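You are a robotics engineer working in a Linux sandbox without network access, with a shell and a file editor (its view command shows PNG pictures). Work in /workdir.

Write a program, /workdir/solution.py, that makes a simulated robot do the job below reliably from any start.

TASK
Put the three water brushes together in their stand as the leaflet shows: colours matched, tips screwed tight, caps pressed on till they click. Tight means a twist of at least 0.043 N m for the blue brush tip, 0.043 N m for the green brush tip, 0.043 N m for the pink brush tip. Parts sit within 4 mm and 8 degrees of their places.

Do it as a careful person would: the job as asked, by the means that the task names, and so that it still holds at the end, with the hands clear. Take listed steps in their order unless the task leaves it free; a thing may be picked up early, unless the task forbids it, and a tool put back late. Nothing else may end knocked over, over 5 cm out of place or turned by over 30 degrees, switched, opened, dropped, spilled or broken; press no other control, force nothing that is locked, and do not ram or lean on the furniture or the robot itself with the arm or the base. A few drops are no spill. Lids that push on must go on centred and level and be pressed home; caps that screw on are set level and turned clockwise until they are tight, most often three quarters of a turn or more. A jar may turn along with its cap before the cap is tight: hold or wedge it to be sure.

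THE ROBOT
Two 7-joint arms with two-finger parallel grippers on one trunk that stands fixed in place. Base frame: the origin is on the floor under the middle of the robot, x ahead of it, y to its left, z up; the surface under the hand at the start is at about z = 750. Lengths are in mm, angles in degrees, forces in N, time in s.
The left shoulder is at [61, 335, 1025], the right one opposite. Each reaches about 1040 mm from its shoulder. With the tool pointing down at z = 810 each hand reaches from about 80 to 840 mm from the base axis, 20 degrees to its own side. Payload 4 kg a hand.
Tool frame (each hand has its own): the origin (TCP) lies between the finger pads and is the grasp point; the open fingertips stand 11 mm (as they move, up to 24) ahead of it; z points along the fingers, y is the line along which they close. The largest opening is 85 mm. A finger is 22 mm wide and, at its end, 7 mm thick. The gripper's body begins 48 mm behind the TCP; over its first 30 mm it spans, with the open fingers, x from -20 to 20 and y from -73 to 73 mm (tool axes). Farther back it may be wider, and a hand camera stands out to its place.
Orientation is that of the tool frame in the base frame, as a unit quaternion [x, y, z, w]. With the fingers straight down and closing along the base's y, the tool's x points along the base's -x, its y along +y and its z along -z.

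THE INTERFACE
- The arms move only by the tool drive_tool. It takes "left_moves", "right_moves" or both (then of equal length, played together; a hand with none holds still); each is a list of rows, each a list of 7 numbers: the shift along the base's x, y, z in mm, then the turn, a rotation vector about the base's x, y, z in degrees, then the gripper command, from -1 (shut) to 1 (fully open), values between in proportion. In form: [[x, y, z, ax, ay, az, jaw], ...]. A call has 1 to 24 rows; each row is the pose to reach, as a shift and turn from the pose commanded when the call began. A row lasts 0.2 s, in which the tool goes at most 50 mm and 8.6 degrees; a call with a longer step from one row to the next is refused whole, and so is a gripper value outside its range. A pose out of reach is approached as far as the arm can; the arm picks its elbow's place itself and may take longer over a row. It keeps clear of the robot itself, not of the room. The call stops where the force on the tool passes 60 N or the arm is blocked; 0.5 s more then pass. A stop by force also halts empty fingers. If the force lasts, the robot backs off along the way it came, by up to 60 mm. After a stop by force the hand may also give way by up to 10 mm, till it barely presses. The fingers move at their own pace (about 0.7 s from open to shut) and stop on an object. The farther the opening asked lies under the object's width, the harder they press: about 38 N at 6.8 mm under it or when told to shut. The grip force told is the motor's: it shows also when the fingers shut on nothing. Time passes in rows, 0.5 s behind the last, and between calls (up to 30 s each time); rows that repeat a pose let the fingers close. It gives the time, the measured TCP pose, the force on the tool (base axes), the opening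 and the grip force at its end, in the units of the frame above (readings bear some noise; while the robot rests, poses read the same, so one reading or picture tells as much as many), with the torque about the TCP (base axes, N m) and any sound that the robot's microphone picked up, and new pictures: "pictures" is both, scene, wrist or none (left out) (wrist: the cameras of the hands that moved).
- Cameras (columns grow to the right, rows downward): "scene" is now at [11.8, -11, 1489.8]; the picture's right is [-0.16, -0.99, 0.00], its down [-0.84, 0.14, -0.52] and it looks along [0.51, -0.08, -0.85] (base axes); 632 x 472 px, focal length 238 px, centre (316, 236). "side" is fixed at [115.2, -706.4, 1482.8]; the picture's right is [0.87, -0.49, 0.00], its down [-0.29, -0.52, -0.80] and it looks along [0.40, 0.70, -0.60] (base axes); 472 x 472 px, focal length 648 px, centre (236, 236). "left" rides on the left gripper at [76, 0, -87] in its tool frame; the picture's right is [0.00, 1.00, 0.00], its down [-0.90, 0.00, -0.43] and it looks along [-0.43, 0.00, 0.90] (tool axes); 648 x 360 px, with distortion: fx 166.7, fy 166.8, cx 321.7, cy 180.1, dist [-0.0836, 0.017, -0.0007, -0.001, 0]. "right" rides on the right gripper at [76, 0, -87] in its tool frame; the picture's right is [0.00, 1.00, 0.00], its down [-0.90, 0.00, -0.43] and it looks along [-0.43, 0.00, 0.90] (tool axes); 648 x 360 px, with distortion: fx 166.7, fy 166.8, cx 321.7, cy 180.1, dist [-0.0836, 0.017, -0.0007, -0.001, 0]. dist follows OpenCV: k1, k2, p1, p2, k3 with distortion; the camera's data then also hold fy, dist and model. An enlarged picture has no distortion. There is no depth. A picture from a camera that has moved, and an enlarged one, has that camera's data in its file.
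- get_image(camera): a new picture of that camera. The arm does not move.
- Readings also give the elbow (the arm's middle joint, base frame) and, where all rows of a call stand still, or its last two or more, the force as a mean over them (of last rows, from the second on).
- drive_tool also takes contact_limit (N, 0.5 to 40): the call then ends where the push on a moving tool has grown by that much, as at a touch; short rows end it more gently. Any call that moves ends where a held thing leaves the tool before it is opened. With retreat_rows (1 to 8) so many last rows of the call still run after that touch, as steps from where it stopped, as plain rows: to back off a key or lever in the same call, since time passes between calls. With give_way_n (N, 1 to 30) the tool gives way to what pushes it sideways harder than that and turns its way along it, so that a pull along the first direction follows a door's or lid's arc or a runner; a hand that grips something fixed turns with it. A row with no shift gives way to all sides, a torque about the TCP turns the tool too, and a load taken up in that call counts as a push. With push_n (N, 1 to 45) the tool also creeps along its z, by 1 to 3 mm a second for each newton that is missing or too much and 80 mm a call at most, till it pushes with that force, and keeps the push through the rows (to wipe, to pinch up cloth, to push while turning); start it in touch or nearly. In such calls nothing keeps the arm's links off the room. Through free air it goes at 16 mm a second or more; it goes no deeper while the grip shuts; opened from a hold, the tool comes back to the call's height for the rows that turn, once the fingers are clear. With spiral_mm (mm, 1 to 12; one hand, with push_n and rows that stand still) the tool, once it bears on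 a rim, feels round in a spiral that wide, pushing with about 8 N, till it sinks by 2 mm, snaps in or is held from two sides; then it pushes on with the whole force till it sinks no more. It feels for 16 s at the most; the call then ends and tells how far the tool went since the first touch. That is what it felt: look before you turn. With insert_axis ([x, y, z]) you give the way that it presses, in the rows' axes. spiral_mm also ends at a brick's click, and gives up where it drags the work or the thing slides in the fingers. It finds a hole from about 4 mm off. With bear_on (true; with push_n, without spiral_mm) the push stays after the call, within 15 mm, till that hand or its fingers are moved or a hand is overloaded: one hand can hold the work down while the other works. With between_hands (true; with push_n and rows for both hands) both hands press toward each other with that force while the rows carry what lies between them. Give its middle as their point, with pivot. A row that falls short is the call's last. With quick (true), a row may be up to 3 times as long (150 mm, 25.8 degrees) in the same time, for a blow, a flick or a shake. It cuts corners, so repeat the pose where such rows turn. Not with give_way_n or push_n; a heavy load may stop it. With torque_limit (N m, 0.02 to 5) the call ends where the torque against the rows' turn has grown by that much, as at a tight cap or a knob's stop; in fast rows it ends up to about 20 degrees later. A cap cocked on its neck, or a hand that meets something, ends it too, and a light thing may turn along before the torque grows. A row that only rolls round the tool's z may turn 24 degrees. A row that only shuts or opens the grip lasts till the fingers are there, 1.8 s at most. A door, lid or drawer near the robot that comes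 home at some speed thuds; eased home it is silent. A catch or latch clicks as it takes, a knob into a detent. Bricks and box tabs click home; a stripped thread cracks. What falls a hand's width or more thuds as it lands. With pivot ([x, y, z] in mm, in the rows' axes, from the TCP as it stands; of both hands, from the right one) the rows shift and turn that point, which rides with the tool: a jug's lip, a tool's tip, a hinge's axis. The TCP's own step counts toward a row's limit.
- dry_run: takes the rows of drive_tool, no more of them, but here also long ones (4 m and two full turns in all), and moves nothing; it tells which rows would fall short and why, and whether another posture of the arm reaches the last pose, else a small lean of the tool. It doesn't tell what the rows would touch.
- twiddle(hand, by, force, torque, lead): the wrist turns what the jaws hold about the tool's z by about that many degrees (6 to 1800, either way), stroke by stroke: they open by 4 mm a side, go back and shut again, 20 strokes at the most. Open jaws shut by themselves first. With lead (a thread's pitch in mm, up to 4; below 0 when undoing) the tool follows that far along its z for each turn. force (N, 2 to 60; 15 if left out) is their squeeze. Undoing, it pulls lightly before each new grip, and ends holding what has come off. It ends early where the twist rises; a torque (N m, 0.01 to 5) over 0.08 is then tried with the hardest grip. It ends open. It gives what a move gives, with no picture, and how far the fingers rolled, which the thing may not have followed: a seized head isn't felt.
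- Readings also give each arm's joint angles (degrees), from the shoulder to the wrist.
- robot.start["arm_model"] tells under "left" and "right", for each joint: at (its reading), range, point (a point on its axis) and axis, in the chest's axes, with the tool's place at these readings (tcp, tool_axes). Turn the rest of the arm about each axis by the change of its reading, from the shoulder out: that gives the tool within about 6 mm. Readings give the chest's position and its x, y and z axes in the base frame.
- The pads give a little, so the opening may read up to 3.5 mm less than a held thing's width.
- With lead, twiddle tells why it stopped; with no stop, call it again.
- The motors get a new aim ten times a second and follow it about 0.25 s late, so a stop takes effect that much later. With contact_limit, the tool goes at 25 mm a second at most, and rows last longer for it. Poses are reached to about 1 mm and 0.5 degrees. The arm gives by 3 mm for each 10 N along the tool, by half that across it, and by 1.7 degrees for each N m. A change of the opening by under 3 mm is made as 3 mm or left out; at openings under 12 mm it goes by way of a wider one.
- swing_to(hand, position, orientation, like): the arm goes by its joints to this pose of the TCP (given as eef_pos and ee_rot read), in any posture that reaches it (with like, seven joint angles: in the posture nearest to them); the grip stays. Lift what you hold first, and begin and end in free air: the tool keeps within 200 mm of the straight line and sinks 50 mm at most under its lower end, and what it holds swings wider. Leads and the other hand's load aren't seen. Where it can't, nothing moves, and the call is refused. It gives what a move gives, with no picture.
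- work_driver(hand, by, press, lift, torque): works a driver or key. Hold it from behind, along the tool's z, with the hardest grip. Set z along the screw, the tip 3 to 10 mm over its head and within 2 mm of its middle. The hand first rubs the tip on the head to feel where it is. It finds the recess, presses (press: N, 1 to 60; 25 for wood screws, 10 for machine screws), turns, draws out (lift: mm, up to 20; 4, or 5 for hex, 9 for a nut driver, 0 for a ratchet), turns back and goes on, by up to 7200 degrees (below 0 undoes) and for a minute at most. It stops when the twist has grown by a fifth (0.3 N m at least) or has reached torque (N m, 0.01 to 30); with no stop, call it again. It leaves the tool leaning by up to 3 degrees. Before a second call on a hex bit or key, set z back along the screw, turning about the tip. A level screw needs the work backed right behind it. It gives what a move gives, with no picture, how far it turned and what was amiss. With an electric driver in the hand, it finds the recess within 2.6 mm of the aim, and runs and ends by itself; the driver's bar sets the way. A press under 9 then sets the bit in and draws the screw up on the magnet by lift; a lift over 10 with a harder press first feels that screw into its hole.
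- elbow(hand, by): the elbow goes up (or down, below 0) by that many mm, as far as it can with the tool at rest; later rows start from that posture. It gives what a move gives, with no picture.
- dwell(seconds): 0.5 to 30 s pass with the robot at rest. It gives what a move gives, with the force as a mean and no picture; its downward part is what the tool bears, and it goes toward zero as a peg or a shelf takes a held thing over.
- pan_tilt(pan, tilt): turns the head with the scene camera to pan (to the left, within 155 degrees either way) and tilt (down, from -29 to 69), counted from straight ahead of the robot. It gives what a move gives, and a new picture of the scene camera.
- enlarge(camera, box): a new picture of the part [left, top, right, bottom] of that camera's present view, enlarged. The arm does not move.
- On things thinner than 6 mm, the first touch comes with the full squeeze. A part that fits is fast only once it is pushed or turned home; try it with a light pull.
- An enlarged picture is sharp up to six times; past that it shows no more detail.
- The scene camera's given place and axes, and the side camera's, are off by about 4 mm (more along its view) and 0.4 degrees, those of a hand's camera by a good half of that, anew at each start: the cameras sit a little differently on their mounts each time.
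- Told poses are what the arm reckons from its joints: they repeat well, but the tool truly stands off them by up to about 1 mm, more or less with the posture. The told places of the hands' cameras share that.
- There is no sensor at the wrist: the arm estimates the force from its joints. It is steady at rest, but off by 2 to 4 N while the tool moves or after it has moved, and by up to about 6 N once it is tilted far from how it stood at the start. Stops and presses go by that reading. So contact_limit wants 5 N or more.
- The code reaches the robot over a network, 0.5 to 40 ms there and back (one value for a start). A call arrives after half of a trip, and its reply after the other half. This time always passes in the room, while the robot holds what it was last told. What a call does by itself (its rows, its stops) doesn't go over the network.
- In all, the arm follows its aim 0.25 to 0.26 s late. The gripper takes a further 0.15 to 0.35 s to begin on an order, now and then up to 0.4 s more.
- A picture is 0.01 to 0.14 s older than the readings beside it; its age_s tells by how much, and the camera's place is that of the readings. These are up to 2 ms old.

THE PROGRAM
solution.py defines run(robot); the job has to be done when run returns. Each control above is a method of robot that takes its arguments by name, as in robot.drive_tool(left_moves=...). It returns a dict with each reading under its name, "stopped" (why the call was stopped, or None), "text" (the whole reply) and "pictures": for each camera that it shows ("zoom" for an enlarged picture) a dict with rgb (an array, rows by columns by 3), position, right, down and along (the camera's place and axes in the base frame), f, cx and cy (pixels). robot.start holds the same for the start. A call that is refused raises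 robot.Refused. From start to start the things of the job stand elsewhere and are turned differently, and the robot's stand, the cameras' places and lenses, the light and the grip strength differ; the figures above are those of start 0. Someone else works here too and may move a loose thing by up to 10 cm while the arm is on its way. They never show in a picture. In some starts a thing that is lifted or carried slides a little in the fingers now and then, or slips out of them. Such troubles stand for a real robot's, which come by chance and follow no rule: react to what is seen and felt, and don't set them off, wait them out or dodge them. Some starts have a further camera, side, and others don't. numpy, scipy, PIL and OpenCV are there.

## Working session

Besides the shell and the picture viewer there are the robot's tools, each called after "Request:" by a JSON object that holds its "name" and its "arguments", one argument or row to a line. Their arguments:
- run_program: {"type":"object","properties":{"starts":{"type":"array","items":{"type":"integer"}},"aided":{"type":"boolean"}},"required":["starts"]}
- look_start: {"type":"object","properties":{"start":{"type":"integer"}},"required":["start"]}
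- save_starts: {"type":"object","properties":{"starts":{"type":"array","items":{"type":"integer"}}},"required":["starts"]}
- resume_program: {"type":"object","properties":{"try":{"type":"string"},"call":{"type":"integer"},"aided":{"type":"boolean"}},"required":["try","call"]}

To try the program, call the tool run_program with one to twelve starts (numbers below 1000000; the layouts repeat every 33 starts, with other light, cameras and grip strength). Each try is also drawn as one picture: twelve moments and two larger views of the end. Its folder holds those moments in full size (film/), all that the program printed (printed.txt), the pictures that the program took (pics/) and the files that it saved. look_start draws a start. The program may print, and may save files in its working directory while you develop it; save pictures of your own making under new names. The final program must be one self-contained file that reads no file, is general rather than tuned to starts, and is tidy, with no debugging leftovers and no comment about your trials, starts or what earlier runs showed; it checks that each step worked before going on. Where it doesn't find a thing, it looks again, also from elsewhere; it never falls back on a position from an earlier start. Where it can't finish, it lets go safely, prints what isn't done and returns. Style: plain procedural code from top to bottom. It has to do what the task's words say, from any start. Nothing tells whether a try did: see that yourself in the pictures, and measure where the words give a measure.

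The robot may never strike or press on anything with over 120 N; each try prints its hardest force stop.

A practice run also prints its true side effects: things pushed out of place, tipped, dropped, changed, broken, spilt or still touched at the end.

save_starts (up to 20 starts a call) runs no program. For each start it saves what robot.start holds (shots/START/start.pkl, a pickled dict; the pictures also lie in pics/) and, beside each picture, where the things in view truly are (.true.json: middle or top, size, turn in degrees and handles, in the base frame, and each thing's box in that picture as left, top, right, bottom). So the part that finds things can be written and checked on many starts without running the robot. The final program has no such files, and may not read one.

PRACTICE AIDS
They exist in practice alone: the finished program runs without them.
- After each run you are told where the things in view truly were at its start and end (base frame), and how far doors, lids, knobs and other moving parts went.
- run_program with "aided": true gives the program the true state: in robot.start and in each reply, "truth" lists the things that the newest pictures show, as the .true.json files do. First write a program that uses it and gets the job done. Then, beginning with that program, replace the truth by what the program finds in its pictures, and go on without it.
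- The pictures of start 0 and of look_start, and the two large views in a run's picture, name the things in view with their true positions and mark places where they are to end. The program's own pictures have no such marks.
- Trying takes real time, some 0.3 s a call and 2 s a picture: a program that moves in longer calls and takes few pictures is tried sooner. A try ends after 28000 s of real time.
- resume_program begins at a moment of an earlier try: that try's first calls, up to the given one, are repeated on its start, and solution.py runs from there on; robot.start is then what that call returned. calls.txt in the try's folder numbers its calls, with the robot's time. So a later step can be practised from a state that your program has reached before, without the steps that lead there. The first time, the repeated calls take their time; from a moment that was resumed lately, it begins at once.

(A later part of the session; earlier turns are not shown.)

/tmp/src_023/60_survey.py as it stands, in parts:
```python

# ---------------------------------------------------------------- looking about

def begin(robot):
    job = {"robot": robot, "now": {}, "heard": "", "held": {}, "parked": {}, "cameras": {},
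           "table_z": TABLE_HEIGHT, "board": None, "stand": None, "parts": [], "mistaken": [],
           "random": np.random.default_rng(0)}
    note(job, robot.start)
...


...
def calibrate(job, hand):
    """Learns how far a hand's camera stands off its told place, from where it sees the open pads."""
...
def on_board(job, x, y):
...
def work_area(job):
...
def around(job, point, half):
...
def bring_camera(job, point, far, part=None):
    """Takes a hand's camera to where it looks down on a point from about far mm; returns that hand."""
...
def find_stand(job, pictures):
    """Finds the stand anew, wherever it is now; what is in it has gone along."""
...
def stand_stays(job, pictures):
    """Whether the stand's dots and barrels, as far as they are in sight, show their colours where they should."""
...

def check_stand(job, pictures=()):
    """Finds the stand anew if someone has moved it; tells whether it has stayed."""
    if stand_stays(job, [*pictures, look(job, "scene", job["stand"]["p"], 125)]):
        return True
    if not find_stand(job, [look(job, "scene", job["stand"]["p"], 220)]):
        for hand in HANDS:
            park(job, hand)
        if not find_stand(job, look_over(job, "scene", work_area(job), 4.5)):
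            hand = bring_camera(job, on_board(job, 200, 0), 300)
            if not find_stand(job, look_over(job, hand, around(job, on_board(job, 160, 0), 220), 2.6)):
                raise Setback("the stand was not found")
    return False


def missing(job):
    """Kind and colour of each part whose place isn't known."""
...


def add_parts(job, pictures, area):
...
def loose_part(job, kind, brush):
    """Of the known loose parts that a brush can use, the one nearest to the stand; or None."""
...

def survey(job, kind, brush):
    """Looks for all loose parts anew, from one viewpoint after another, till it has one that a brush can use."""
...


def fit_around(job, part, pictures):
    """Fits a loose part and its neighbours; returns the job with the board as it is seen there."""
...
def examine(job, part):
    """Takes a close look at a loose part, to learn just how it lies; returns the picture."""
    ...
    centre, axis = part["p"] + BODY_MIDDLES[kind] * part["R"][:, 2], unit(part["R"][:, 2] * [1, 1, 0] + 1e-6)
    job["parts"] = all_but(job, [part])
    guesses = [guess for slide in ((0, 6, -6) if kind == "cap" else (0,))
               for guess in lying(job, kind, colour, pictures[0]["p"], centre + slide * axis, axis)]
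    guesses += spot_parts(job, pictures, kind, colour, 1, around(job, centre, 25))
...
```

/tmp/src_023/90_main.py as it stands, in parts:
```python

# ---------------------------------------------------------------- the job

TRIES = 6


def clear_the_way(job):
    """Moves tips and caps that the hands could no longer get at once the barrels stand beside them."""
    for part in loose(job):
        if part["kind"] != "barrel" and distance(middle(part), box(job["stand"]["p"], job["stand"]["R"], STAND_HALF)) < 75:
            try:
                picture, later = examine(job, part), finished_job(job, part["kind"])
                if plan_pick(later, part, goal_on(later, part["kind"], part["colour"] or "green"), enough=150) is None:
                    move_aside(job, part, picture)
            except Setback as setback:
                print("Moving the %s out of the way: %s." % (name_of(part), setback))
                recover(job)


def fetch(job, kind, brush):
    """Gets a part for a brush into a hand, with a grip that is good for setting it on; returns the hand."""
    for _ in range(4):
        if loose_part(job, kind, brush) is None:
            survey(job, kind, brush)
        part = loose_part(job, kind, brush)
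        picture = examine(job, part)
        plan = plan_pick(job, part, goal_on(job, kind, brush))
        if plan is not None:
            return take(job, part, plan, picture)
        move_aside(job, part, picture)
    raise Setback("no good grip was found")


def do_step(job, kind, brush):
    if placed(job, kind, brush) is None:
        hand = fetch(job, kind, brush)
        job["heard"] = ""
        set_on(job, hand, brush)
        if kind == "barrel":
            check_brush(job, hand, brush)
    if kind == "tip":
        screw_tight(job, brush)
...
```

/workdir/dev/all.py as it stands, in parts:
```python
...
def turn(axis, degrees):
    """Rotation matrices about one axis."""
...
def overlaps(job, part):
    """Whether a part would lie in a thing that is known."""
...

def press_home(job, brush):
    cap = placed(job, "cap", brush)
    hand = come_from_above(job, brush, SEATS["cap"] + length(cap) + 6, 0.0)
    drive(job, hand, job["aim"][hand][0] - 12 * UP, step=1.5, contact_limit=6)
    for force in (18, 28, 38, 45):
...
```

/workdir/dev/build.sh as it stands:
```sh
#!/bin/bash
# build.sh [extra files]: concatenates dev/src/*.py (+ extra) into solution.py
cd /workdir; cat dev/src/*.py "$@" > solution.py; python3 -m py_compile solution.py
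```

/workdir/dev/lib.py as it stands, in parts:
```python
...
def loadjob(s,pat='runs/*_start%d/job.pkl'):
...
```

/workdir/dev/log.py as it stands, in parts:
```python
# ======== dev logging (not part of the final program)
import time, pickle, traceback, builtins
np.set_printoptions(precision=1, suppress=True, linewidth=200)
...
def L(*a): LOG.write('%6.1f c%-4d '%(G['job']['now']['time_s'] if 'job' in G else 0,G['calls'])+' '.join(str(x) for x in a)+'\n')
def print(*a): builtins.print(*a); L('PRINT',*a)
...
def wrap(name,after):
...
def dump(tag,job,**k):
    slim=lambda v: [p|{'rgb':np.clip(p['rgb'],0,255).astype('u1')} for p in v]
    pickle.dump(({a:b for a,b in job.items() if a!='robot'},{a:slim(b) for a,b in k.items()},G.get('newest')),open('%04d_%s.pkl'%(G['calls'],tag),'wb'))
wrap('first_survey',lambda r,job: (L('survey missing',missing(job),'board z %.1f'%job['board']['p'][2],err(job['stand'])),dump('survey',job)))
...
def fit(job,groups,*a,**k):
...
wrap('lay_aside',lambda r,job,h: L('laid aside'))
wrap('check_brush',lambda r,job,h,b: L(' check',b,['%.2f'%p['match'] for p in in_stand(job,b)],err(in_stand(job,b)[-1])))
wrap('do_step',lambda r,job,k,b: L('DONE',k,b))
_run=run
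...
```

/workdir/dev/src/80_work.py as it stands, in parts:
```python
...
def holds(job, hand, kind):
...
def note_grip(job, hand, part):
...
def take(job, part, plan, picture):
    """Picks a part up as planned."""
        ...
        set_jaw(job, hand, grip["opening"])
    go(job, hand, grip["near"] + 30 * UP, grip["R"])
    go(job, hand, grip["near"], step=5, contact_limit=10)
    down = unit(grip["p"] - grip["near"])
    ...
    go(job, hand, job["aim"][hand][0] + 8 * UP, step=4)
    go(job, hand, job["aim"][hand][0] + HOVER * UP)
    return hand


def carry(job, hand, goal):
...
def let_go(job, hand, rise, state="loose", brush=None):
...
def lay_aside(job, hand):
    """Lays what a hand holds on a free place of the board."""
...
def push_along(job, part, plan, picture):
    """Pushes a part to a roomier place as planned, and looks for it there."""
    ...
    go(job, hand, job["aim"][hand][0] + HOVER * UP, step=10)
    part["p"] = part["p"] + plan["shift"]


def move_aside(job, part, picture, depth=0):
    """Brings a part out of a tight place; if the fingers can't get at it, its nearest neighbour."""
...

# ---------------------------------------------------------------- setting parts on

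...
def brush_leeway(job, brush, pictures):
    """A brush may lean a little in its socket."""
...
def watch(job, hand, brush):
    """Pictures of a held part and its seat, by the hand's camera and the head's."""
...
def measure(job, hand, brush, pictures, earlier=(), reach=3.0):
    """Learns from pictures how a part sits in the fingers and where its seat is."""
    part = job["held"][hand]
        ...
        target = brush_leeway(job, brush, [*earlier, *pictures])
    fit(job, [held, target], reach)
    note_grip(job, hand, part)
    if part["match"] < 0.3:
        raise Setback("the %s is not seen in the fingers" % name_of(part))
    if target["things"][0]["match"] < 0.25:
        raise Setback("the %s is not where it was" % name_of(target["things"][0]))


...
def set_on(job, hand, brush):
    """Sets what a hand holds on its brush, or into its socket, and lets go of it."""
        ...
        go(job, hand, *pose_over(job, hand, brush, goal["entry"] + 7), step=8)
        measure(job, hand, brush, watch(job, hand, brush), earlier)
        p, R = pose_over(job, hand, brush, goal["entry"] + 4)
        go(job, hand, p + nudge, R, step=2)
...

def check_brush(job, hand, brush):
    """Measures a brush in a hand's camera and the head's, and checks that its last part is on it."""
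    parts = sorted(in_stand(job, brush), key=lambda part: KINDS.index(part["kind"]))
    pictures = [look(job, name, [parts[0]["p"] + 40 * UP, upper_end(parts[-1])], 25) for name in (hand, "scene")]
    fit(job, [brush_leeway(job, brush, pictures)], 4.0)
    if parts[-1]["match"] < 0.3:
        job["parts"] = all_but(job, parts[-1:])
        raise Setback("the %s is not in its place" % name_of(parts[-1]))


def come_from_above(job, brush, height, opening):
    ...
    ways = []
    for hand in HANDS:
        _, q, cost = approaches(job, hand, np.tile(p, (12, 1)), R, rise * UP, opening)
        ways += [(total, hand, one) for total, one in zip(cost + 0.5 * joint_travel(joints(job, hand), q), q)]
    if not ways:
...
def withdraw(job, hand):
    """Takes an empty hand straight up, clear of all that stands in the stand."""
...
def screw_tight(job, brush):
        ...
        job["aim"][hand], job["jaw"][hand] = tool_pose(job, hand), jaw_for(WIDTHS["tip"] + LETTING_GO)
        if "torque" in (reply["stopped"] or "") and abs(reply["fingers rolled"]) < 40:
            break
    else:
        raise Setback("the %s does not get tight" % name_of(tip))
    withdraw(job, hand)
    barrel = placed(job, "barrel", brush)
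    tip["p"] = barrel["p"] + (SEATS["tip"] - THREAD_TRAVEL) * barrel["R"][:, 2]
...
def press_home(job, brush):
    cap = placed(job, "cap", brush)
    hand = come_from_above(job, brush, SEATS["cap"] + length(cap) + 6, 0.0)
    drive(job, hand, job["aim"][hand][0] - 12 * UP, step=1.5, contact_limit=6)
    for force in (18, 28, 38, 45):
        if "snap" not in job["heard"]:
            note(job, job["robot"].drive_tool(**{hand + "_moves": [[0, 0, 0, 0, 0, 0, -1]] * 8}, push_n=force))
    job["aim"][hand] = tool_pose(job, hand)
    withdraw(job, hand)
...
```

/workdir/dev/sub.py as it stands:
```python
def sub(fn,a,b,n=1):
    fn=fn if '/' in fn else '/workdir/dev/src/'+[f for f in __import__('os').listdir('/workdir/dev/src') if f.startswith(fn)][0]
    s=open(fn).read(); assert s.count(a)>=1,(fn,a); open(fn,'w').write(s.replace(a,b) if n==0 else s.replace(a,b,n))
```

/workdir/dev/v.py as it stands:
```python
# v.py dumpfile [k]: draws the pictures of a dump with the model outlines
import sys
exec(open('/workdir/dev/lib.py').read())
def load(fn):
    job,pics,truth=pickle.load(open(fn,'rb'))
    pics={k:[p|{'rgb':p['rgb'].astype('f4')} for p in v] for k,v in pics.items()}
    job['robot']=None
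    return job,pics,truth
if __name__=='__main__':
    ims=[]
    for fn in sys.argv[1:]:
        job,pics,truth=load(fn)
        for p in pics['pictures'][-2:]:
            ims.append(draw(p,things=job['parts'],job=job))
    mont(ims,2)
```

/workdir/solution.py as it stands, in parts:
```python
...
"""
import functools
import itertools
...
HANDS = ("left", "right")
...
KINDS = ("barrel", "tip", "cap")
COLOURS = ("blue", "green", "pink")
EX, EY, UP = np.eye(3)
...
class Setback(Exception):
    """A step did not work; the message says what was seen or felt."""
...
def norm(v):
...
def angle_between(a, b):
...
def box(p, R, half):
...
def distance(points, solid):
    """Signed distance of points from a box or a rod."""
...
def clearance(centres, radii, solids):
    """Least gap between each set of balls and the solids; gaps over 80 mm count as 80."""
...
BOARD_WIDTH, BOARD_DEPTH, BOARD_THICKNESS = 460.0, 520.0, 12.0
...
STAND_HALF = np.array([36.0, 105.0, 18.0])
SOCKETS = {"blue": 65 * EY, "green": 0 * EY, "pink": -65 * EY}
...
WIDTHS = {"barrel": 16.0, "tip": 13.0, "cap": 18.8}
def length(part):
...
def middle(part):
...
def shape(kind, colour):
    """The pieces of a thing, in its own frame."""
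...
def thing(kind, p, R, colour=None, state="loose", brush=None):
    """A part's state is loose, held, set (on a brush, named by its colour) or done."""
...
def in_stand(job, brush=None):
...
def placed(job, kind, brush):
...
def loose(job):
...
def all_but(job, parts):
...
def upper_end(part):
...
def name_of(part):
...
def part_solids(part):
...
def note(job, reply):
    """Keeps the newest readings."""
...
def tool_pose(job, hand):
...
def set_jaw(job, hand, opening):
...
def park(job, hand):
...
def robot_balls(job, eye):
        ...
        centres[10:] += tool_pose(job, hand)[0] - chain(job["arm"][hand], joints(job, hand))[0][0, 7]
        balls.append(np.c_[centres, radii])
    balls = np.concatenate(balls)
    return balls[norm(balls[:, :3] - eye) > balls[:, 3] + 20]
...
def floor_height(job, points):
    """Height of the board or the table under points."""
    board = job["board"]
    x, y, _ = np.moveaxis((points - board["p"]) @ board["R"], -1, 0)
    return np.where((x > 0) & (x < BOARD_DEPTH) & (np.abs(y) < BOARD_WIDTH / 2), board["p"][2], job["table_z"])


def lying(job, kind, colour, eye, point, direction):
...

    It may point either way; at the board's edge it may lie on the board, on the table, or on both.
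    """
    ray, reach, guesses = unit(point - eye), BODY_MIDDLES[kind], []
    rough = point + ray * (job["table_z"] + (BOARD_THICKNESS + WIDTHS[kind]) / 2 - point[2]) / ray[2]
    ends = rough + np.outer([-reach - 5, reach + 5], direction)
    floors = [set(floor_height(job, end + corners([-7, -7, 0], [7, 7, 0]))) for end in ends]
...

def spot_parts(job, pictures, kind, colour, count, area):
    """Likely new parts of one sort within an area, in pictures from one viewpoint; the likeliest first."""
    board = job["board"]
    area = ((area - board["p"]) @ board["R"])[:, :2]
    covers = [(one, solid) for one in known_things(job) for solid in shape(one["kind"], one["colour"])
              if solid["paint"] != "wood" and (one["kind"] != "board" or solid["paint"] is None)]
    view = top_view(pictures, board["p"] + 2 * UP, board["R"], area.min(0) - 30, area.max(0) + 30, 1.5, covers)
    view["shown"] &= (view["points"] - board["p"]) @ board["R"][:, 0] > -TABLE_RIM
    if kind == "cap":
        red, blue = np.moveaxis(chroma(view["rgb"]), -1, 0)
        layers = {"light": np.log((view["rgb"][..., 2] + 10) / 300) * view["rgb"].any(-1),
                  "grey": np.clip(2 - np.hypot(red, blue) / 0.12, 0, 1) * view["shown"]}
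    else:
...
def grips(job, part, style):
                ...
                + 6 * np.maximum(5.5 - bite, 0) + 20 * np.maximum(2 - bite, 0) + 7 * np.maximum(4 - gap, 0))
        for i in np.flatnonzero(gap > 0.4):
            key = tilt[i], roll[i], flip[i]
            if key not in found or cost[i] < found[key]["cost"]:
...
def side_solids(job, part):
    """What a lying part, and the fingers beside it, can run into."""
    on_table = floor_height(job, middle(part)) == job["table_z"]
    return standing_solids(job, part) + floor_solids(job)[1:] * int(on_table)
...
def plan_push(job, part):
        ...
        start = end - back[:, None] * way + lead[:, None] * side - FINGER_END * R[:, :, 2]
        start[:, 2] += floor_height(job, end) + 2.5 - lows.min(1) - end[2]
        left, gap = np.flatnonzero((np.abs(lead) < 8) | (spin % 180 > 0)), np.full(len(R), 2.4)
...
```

View /workdir/dev/o.png

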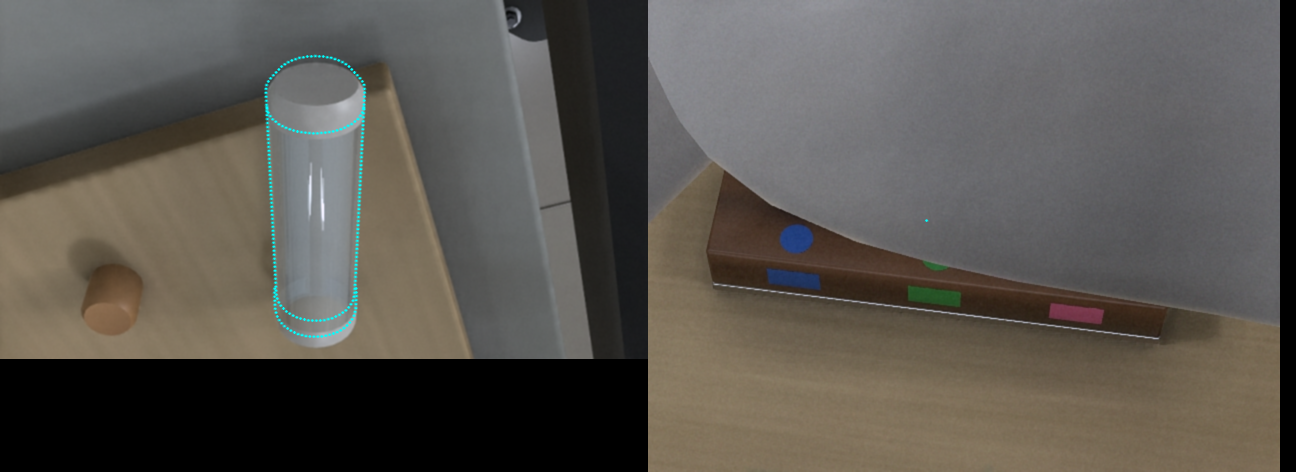

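```bash
cd /workdir && python3 - <<'EOF'
exec(open('/workdir/dev/sub.py').read())
sub('40','''        balls.append(np.c_[centres, radii])
''','''        balls.append(np.c_[centres, radii + 14 * (radii > 40)])
''')
# stand's top as a floor
sub('50','''    """Height of the board or the table under points."""
    board = job["board"]
    x, y, _ = np.moveaxis((points - board["p"]) @ board["R"], -1, 0)
    return np.where((x > 0) & (x < BOARD_DEPTH) & (np.abs(y) < BOARD_WIDTH / 2), board["p"][2], job["table_z"])
''','''    """Height of the stand, the board or the table under points."""
    board, stand = job["board"], job["stand"]
    x, y, _ = np.moveaxis((points - board["p"]) @ board["R"], -1, 0)
    heights = np.where((x > 0) & (x < BOARD_DEPTH) & (np.abs(y) < BOARD_WIDTH / 2), board["p"][2], job["table_z"])
    if stand is None:
        return heights
    x, y, z = np.moveaxis((points - stand["p"]) @ stand["R"], -1, 0)
    return np.where((np.abs(x) < STAND_HALF[0]) & (np.abs(y) < STAND_HALF[1]) & (z > 0), stand["p"][2], heights)
''')
sub('50','''    It may point either way; at the board's edge it may lie on the board, on the table, or on both.
''','''    It may point either way; at an edge it may lie on the upper floor, on the lower one, or on both.
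''')
sub('50','''    rough = point + ray * (job["table_z"] + (BOARD_THICKNESS + WIDTHS[kind]) / 2 - point[2]) / ray[2]
''','''    floor = max(floor_height(job, point) - BOARD_THICKNESS / 2, job["table_z"] + BOARD_THICKNESS / 2)
    rough = point + ray * (floor + WIDTHS[kind] / 2 - point[2]) / ray[2]
''')
sub('50','''def spot_parts(job, pictures, kind, colour, count, area):
    """Likely new parts of one sort within an area, in pictures from one viewpoint; the likeliest first."""
    board = job["board"]
    area = ((area - board["p"]) @ board["R"])[:, :2]
    covers = [(one, solid) for one in known_things(job) for solid in shape(one["kind"], one["colour"])
              if solid["paint"] != "wood" and (one["kind"] != "board" or solid["paint"] is None)]
    view = top_view(pictures, board["p"] + 2 * UP, board["R"], area.min(0) - 30, area.max(0) + 30, 1.5, covers)
''','''def spot_parts(job, pictures, kind, colour, count, area):
    """Likely new parts of one sort within an area, in pictures from one viewpoint; the likeliest first.

    The area lies about the height of the board, or over that of the stand's top.
    """
    board, stand = job["board"], job["stand"]
    level = stand["p"][2] + 6 if stand is not None and area[0, 2] > stand["p"][2] else board["p"][2] + 2
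    area = ((area - board["p"]) @ board["R"])[:, :2]
    covers = [(one, solid) for one in known_things(job) for solid in shape(one["kind"], one["colour"])
              if one["kind"] != "board" or solid["paint"] is None]
    view = top_view(pictures, np.r_[board["p"][:2], level], board["R"], area.min(0) - 30, area.max(0) + 30, 1.5, covers)
''')
sub('70','''    on_table = floor_height(job, middle(part)) == job["table_z"]''','''    on_table = floor_height(job, middle(part)) < job["board"]["p"][2] - 1''')
sub('70','''start[:, 2] += floor_height(job, end) + 2.5''','''start[:, 2] += floor_height(job, end + 3 * UP) + 2.5''')

# stand
sub('60','''    if not find_stand(job, [look(job, "scene", job["stand"]["p"], 220)]):
        for hand in HANDS:
''','''    before = job["stand"]["p"] + job["stand"]["R"] @ SOCKETS["blue"], job["stand"]["p"]
    if find_stand(job, [look(job, "scene", job["stand"]["p"], 220)]):
        return norm(np.subtract(before, [job["stand"]["p"] + job["stand"]["R"] @ SOCKETS["blue"], job["stand"]["p"]])).max() < 3
    else:
        for hand in HANDS:
''')
s=open('dev/src/60_survey.py').read()
a,b=s.index('def check_stand'),s.index('def missing')
s=s[:a]+'''def check_stand(job, pictures=()):
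    """Finds the stand anew if it isn't seen in its place; tells whether it is, so that the work can go straight on."""
    if stand_stays(job, [*pictures, look(job, "scene", job["stand"]["p"], 125)]):
        return True
    if not find_stand(job, [look(job, "scene", job["stand"]["p"], 220)]):
        for hand in HANDS:
            park(job, hand)
        if not find_stand(job, look_over(job, "scene", work_area(job), 4.5)):
            hand = bring_camera(job, on_board(job, 200, 0), 300)
            if not find_stand(job, look_over(job, hand, around(job, on_board(job, 160, 0), 220), 2.6)):
                raise Setback("the stand was not found")
    return False


'''+s[b:]
a,b=s.index('def survey'),s.index('def fit_around')
s=s[:a]+'''def search_around(job, point, half):
    """Looks down on a place with a hand's camera, for the parts whose places aren't known."""
    hand = bring_camera(job, point, 120 + 0.75 * half)
    add_parts(job, look_over(job, hand, around(job, point, half), 2.6), around(job, point, half))


def survey(job, kind, brush):
    """Looks for all loose parts anew, from one viewpoint after another, till it has one that a brush can use."""
    for hand in HANDS:
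        park(job, hand)
    job["parts"] = all_but(job, loose(job))
    check_stand(job)
    add_parts(job, look_over(job, "scene", work_area(job), 4.5), work_area(job))
    places = [(on_board(job, x, y), 190) for x, y in VIEWPOINTS]
    places.insert(3, (job["stand"]["p"] + 6 * UP, 110))
    for point, half in places:
        if loose_part(job, kind, brush) is None:
            with contextlib.suppress(Setback):
                search_around(job, point, half)
    if loose_part(job, kind, brush) is None:
        job["mistaken"] = []
        raise Setback("it was not found")


'''+s[b:]
s=s.replace('''# ---------------------------------------------------------------- looking about

''','''# ---------------------------------------------------------------- looking about

VIEWPOINTS = ((200, 0), (90, 220), (90, -220), (290, 200), (290, -200), (60, 0), (300, 0), (200, 380), (200, -380))


''')
s=s.replace('''"parts": [], "mistaken": [],
''','''"parts": [], "mistaken": [], "fumbled": [],
''')
s=s.replace('''    for hand in HANDS:
        done = calibrate(job, hand)
''','''    job["board"], job["stand"], job["parts"] = None, None, []
    for hand in HANDS:
        done = calibrate(job, hand)
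''')
open('dev/src/60_survey.py','w').write(s)
sub('10','import functools','import contextlib\nimport functools')

# failed grips are not repeated
sub('70','''        for i in np.flatnonzero(gap > 0.4):
            key''','''        for failed_p, failed_R in job["fumbled"]:
            cost += 40 * (norm(p - failed_p) < 15) * (angle_between(R[:, :, 2], failed_R[:, 2]) < 12)
        for i in np.flatnonzero(gap > 0.4):
            key''')
sub('80','''    go(job, hand, grip["near"] + 30 * UP, grip["R"])
''','''    job["fumbled"].append((grip["p"], grip["R"]))
    go(job, hand, grip["near"] + 30 * UP, grip["R"])
''')
sub('80','''    go(job, hand, job["aim"][hand][0] + HOVER * UP)
    return hand
''','''    go(job, hand, job["aim"][hand][0] + HOVER * UP)
    job["fumbled"].pop()
    return hand
''')
sub('80','''    part["p"] = part["p"] + plan["shift"]
''','''    job["parts"] = all_but(job, [part])
    search_around(job, middle(part) + plan["shift"] / 2, 50 + norm(plan["shift"]) / 2)
''')
s=open('dev/src/80_work.py').read()
a,b=s.index('def move_aside'),s.index('# ---------------------------------------------------------------- setting parts on')
s=s[:a]+'''def fumbles_at(job, part):
    """How often the fingers have failed to lift a part from where it lies."""
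    return sum(norm(p - middle(part)) < 30 + length(part) / 2 for p, _ in job["fumbled"])


def move_aside(job, part, picture, or_neighbour=True):
    """Lifts a part out of a tight place, or else pushes it out, or else moves its nearest neighbour."""
    grip = plan_pick(job, part, goal_aside(job, part), MAKESHIFT)
    if grip is None or fumbles_at(job, part) > 1:
        line = part["p"] + np.linspace(0, length(part), 8)[:, None] * part["R"][:, 2]
        gaps = [(clearance(line, 0, part_solids(one)), i) for i, one in enumerate(loose(job)) if one is not part]
        gap, nearest = min(gaps, default=(80, None))
        push = None if gap < 25 and or_neighbour else plan_push(job, part)
        if push is not None:
            return push_along(job, part, push, picture)
        if gap < 50 and or_neighbour:
            neighbour = loose(job)[nearest]
            return move_aside(job, neighbour, examine(job, neighbour), False)
    if grip is None:
        raise Setback("the fingers can't get at the %s" % name_of(part))
    lay_aside(job, take(job, part, grip, picture))


'''+s[b:]
open('dev/src/80_work.py','w').write(s)
sub('80','''    """Learns from pictures how a part sits in the fingers and where its seat is."""''','''    """Learns from pictures how a part sits in the fingers and where its seat is; tells whether that is in sight."""''')
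sub('80','''    fit(job, [held, target], reach)
    note_grip(job, hand, part)
    if part["match"] < 0.3:
        raise Setback("the %s is not seen in the fingers" % name_of(part))
    if target["things"][0]["match"] < 0.25:
        raise Setback("the %s is not where it was" % name_of(target["things"][0]))
''','''    found = fit(job, [held, target], reach)["found"]
    if part["match"] < 0.6:
        found = fit(job, [held, target], 6.0, 8, 2.5)["found"]
    note_grip(job, hand, part)
    if part["match"] < 0.3:
        raise Setback("the %s is not seen in the fingers" % name_of(part))
    base = target["things"][0]
    in_sight = sum(len(seen["weights"]) for seen in found if seen["thing"] is base) > 15
    if in_sight and base["match"] < 0.25:
        raise Setback("the %s is not where it was" % name_of(base))
    return in_sight
''')
sub('80','''        measure(job, hand, brush, watch(job, hand, brush), earlier)
        p, R = pose_over''','''        if not measure(job, hand, brush, watch(job, hand, brush), earlier):
            raise Setback("the place of the %s is out of sight" % name_of(part))
        p, R = pose_over''')
sub('80','''def check_brush(job, hand, brush):
    """Measures a brush in a hand's camera and the head's, and checks that its last part is on it."""
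    parts = sorted(in_stand(job, brush), key=lambda part: KINDS.index(part["kind"]))
    pictures = [look(job, name, [parts[0]["p"] + 40 * UP, upper_end(parts[-1])], 25) for name in (hand, "scene")]
    fit(job, [brush_leeway(job, brush, pictures)], 4.0)
    if parts[-1]["match"] < 0.3:
        job["parts"] = all_but(job, parts[-1:])
        raise Setback("the %s is not in its place" % name_of(parts[-1]))
''','''def check_brush(job, hand, brush, least=0.3):
    """Measures a brush in a hand's camera and the head's, and checks that its last part is on it."""
    parts = sorted(in_stand(job, brush), key=lambda part: KINDS.index(part["kind"]))
    pictures = [look(job, name, [parts[0]["p"] + 40 * UP, upper_end(parts[-1])], 25) for name in (hand, "scene")]
    fit(job, [brush_leeway(job, brush, pictures)], 4.0)
    if parts[-1]["match"] < least:
        job["parts"] = all_but(job, parts[-1:])
        raise Setback("the %s is not in its place" % name_of(parts[-1]))


def look_on_brush(job, kind, brush):
    """Looks whether a part whose place isn't known sits on its brush, and if so counts it as set."""
    hand = bring_camera(job, seat(job, "barrel", brush)[0] + 90 * UP, 190)
    check_stand(job)
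    p, R, _ = seat(job, kind, brush)
    job["parts"].append(thing(kind, p, R, None if kind == "cap" else brush, "set", brush))
    with contextlib.suppress(Setback):
        check_brush(job, hand, brush, 0.55)
''')
sub('80','''        if "torque" in (reply["stopped"] or "") and abs(reply["fingers rolled"]) < 40:
            break
    else:
        raise Setback("the %s does not get tight" % name_of(tip))
    withdraw(job, hand)
''','''        tip["turned"] = tip.get("turned", 0) + reply["fingers rolled"]
        if "torque" in (reply["stopped"] or "") and abs(reply["fingers rolled"]) < 40:
            break
    else:
        raise Setback("the %s does not get tight" % name_of(tip))
    if tip["turned"] < 270:
        raise Setback("the %s sticks before it is screwed down" % name_of(tip))
    withdraw(job, hand)
''')
sub('80','''    cap = placed(job, "cap", brush)
    hand = come_from_above''','''    cap = placed(job, "cap", brush)
    cap["clicked"] = cap.get("clicked") or "snap" in job["heard"]
    hand = come_from_above''')
sub('80','''        if "snap" not in job["heard"]:
            note(job, job["robot"].drive_tool(**{hand + "_moves": [[0, 0, 0, 0, 0, 0, -1]] * 8}, push_n=force))
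''','''        if not cap["clicked"]:
            note(job, job["robot"].drive_tool(**{hand + "_moves": [[0, 0, 0, 0, 0, 0, -1]] * 8}, push_n=force))
            cap["clicked"] = "snap" in job["heard"]
''')
sub('80','''    if "snap" not in job["heard"]:
        raise''','''    if not cap["clicked"]:
        raise''')
open('dev/src/90_main.py','w').write('''

# ---------------------------------------------------------------- the job

TRIES = 8


def get_clear(job, hand):
    """Takes a hand up from where a step has left it; an empty one opens a little first."""
    part = job["held"].get(hand)
    if part is not None and not holds(job, hand, part["kind"]):
        job["parts"] = all_but(job, [job["held"].pop(hand)])
    if hand not in job["held"] and 3 < job["now"][hand + "_width"] < 20:
        set_jaw(job, hand, job["now"][hand + "_width"] + LETTING_GO)
    if job["stand"] is not None and tool_pose(job, hand)[0][2] < clear_height(job) + 60:
        drive(job, hand, job["aim"][hand][0] + 60 * UP, step=10)


def put_down(job, hand):
    """Lowers what a hand holds till it rests on whatever is under it, and lets go."""
    p = job["aim"][hand][0]
    drive(job, hand, np.r_[p[:2], job["table_z"]], step=5, contact_limit=6)
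    let_go(job, hand, HOVER)


def recover(job):
    """After a setback: takes the hands up and clear, and lays down what they still hold."""
    note(job, job["robot"].dwell(seconds=1.0))
    for hand in HANDS:
        for lay_down in (lay_aside, lay_aside, put_down):
            with contextlib.suppress(Setback):
                get_clear(job, hand)
                if hand in job["held"]:
                    lay_down(job, hand)
                break


def attempt(job, what, step, *arguments):
    """Does a step and tells whether it worked; if not, says why and brings the robot to a safe state."""
    try:
        step(job, *arguments)
    except (Setback, ValueError, job["robot"].Refused) as setback:
        print("%s: %s." % (what, setback))
        recover(job)
        return False
    return True


def make_reachable(job, part):
    """Moves a tip or cap if the hands could no longer get at it once the barrels stand beside it."""
    picture, later = examine(job, part), finished_job(job, part["kind"])
    goal = goal_on(later, part["kind"], part["colour"] or "green")
    if plan_pick(later, part, goal, enough=150) is None:
        move_aside(job, part, picture)
    else:
        part["reachable"] = True


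def clear_the_way(job):
    for _ in range(TRIES):
        stand = box(job["stand"]["p"], job["stand"]["R"], STAND_HALF)
        close = [part for part in loose(job) if part["kind"] != "barrel" and not part.get("reachable")
                 and distance(middle(part), stand) < 75]
        if close:
            attempt(job, "Clearing the way", make_reachable, close[job["random"].integers(len(close))])


def fetch(job, kind, brush):
    """Gets a part for a brush into a hand, with a grip that is good for setting it on; returns the hand."""
    for _ in range(4):
        if loose_part(job, kind, brush) is None:
            survey(job, kind, brush)
        part = loose_part(job, kind, brush)
        picture = examine(job, part)
        plan = plan_pick(job, part, goal_on(job, kind, brush))
        if plan is not None and fumbles_at(job, part) != 3:
            return take(job, part, plan, picture)
        move_aside(job, part, picture)
    raise Setback("no good grip was found")


def do_step(job, kind, brush, again):
    """Sets a part on its brush and makes it fast."""
    job["heard"] = ""
    if again and placed(job, kind, brush) is None and (kind, None if kind == "cap" else brush) in missing(job):
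        look_on_brush(job, kind, brush)
    if placed(job, kind, brush) is None:
        hand = fetch(job, kind, brush)
        set_on(job, hand, brush)
        if kind == "barrel":
            check_brush(job, hand, brush)
    if kind == "tip":
        screw_tight(job, brush)
    if kind == "cap":
        press_home(job, brush)
    placed(job, kind, brush)["state"] = "done"


def is_done(job, kind, brush):
    part = placed(job, kind, brush)
    return part is not None and part["state"] == "done"


def next_step(job, tries):
    """The first step of the leaflet that is still open and can be tried, or None."""
    def urgency(brush):
        part = loose_part(job, kind, brush)
        return tries[kind, brush] // 2, 999 if part is None else norm(middle(part) - job["stand"]["p"])

    for i, kind in enumerate(KINDS):
        due = [brush for brush in ("green", "blue", "pink") if not is_done(job, kind, brush)
               and all(is_done(job, earlier, brush) for earlier in KINDS[:i]) and tries[kind, brush] < TRIES]
        if due:
            return kind, min(due, key=urgency)
    return None


def run(robot):
    job, tries = begin(robot), collections.Counter()
    if any(attempt(job, "Looking the work over", first_survey) for _ in range(3)):
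        clear_the_way(job)
        while (step := next_step(job, tries)) is not None:
            attempt(job, "The %s of the %s brush" % step, do_step, *step, tries[step] > 0)
            tries[step] += 1
    for hand in HANDS:
        attempt(job, "Taking the %s hand away" % hand, park, hand)
    left = ["%s of the %s brush" % (kind, brush) for kind in KINDS for brush in COLOURS if not is_done(job, kind, brush)]
    print("Not done: %s." % ", ".join(left) if left else "All three brushes are together.")
''')
sub('10','import contextlib','import collections\nimport contextlib')
sub('80','''    check_brush(job, hand, brush)
    tip["state"] = "done"
''','''    check_brush(job, hand, brush)
''')
sub('80','''    check_brush(job, hand, brush)
    cap["state"] = "done"
''','''    check_brush(job, hand, brush)
''')
sub('/workdir/dev/log.py',"wrap('check_brush',lambda r,job,h,b:","wrap('check_brush',lambda r,job,h,b,*a:")
sub('/workdir/dev/log.py',"wrap('do_step',lambda r,job,k,b: L('DONE',k,b))","""wrap('do_step',lambda r,job,k,b,a: L('DONE',k,b))
wrap('plan_push',lambda pl,job,p: L('plan push',name_of(p),pl and (pl['hand'],pl['shift'],10*pl['R'][:,2])))
wrap('search_around',lambda r,job,p,h: L('searched',p,h,'missing',missing(job)))
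wrap('look_on_brush',lambda r,job,k,b: L('look on brush',k,b,placed(job,k,b) is not None))
_recover=recover
def recover(job):
    e=sys.exc_info()[1]
    if not isinstance(e,Setback): L('EXC',traceback.format_exc()); builtins.print('EXC',traceback.format_exc()[-600:])
    _recover(job)""")
sub('/workdir/dev/log.py',"import time, pickle","import sys, time, pickle")
EOF
sed -i 's/    job\[.robot.\]=None\n    return job,pics/&/' dev/v.py; sed -i "s/    job\['robot'\]=None/    job['robot']=None; job.setdefault('fumbled',[])/" dev/v.py dev/lib.py; dev/build.sh dev/log.py; wc -l solution.py
```

```text
2152 solution.py
```

```bash
cd /workdir && python3 - <<'EOF'
exec(open('/workdir/dev/sub.py').read())
sub('60','''"parts": [], "mistaken": [], "fumbled": [],
           "random": np.random.default_rng(0)}''','''"parts": [], "mistaken": [], "fumbled": [],
           "turned": collections.Counter(), "clicked": set(), "random": np.random.default_rng(0),
           "faults": (Setback, ValueError, robot.Refused)}''')
sub('80','''        tip["turned"] = tip.get("turned", 0) + reply["fingers rolled"]''','''        job["turned"][brush] += reply["fingers rolled"]''')
sub('80','''tip["turned"] < 270''','''job["turned"][brush] < 270''')
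sub('80','''def press_home(job, brush):
    cap = placed(job, "cap", brush)
    cap["clicked"] = cap.get("clicked") or "snap" in job["heard"]
''','''def has_clicked(job, brush):
    if "snap" in job["heard"]:
        job["clicked"].add(brush)
    return brush in job["clicked"]


def press_home(job, brush):
    cap = placed(job, "cap", brush)
    has_clicked(job, brush)
''')
sub('80','''        if not cap["clicked"]:
''','''        if not has_clicked(job, brush):
''')
sub('80','''            cap["clicked"] = "snap" in job["heard"]
''','')
sub('80','''    if not cap["clicked"]:
''','''    if not has_clicked(job, brush):
''')
sub('90','''            with contextlib.suppress(Setback):
                get_clear''','''            with contextlib.suppress(*job["faults"]):
                get_clear''')
sub('90','''except (Setback, ValueError, job["robot"].Refused) as setback''','''except job["faults"] as setback''')
sub('/workdir/dev/log.py',"if a!='robot'}","if a not in ('robot','faults')}")
EOF
cat > dev/t21.py <<'EOF'
exec(open('/workdir/dev/v.py').read().split("if __name__")[0])
import copy,re
rng=np.random.default_rng(int(sys.argv[1])); n=0; bad=0
fs=[]
for d in sorted(glob.glob('runs/023_*')):
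    ws=sorted(glob.glob(d+'/*watch.pkl')); fs+=ws[0::3]
for f in rng.permutation(fs)[:int(sys.argv[2])]:
    job,pics,truth=load(f); (hand,part),=job['held'].items()
    brush=part['colour'] or min(COLOURS,key=lambda b: norm((seat(job,'cap',b)[0]-part['p'])[:2]) if placed(job,'tip',b) and not placed(job,'cap',b) else 1e9)
    p0,R0,m0=part['p'].copy(),part['R'].copy(),part['match']
    at,ax=tool_pose(job,hand); piv=at+18*ax[:,2]
    sh=ax@(rng.normal(size=3)*[1,0,1]); sh*=rng.uniform(2,7)/norm(sh); an=rng.uniform(-12,12); T=turn(ax[:,1],an)
    part['p'],part['R']=piv+sh+T@(p0-piv),T@R0
    t0=time.time()
    try: measure(job,hand,brush,pics['pictures'],pics['earlier'],5.0); r=''
    except Setback as e: r=str(e)
    e=norm(part['p']-p0); a=angle_between(part['R'][:,2],R0[:,2])
    if e>1 or a>2 or r: bad+=1; print(f[9:-10],part['kind'],'shift %.1f %.0f -> %.1f %.1f m %.2f (%.2f)'%(norm(sh),an,e,a,part['match'],m0),r,'%.1fs'%(time.time()-t0))
print(bad)
EOF
python3 dev/t21.py 0 50
```

```text
start15/0047 barrel shift 5.1 10 -> 3.9 0.7 m 0.64 (0.69)  0.2s
start8/0269 tip shift 7.0 11 -> 2.0 1.8 m 0.69 (0.75)  0.1s
start12/0208 tip shift 6.7 -9 -> 1.0 0.2 m 0.72 (0.71)  0.1s
start12/0446 cap shift 6.9 9 -> 1.0 0.1 m 0.86 (0.86)  0.4s
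start9/0414 cap shift 6.0 10 -> 1.1 0.5 m 0.74 (0.76)  1.3s
start14/0214 tip shift 6.7 -11 -> 1.9 0.2 m 0.70 (0.71)  0.1s
start7/0206 tip shift 5.6 -12 -> 2.2 8.4 m 0.59 (0.73)  0.8s
start9/0124 barrel shift 3.1 -9 -> 4.5 2.4 m 0.58 (0.63)  1.5s
start12/0120 barrel shift 6.0 1 -> 1.9 0.1 m 0.75 (0.77)  0.3s
start12/0081 barrel shift 5.1 11 -> 1.2 0.1 m 0.68 (0.68)  0.3s
start5/0342 cap shift 6.2 -9 -> 2.6 1.1 m 0.69 (0.70)  0.2s
start7/0355 cap shift 6.8 10 -> 11.9 11.2 m 0.50 (0.73)  1.4s
start8/0317 cap shift 4.6 -10 -> 2.4 1.4 m 0.66 (0.71)  0.2s
start13/0127 barrel shift 5.4 -7 -> 1.9 0.1 m 0.74 (0.79)  0.4s
start14/0313 cap shift 4.4 10 -> 1.5 4.9 m 0.64 (0.61)  1.3s
start2/0222 tip shift 6.0 -0 -> 1.5 0.8 m 0.71 (0.73)  0.1s
start5/0395 cap shift 6.6 -10 -> 3.7 3.7 m 0.62 (0.85)  0.2s
start12/0367 cap shift 7.0 7 -> 2.2 0.8 m 0.61 (0.74)  1.2s
start10/0134 barrel shift 6.0 -7 -> 1.6 0.1 m 0.74 (0.74)  2.6s
start12/0399 cap shift 6.7 4 -> 3.2 1.0 m 0.65 (0.79)  0.5s
start2/0097 barrel shift 3.4 -7 -> 1.2 0.1 m 0.75 (0.75)  0.3s
21
```

```bash
cd /workdir && cat > dev/t22.py <<'EOF'
exec(open('/workdir/dev/v.py').read().split("if __name__")[0])
for s in (1,4,5,6,7,8,9,12,13,14):
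    job,views,truth=loadjob(s); job['fumbled']=[]
    for p in job['parts']: p['brush']=None
    near=[p for k,p in views if p['camera']!='scene' and p['time']==views[-1][1]['time']]
    out=[]
    for kind,col in [('tip',c) for c in COLOURS]+[('barrel',c) for c in COLOURS]+[('cap',None)]:
        out+=['%s %s %.2f'%(kind,col,p['match']) for p in spot_parts(job,near,kind,col,8 if kind=='cap' else 2,around(job,job['stand']['p']+6*UP,110)) if not overlaps(job,p)]
    print(s,len(near),out)
EOF
python3 dev/t22.py
```

```text
1 1 []
4 1 []
5 1 []
6 1 []
7 1 []
8 1 []
9 1 []
12 1 []
13 1 []
14 1 []
```

```bash
cd /workdir && dev/build.sh dev/log.py
```

```text
(no output)
```

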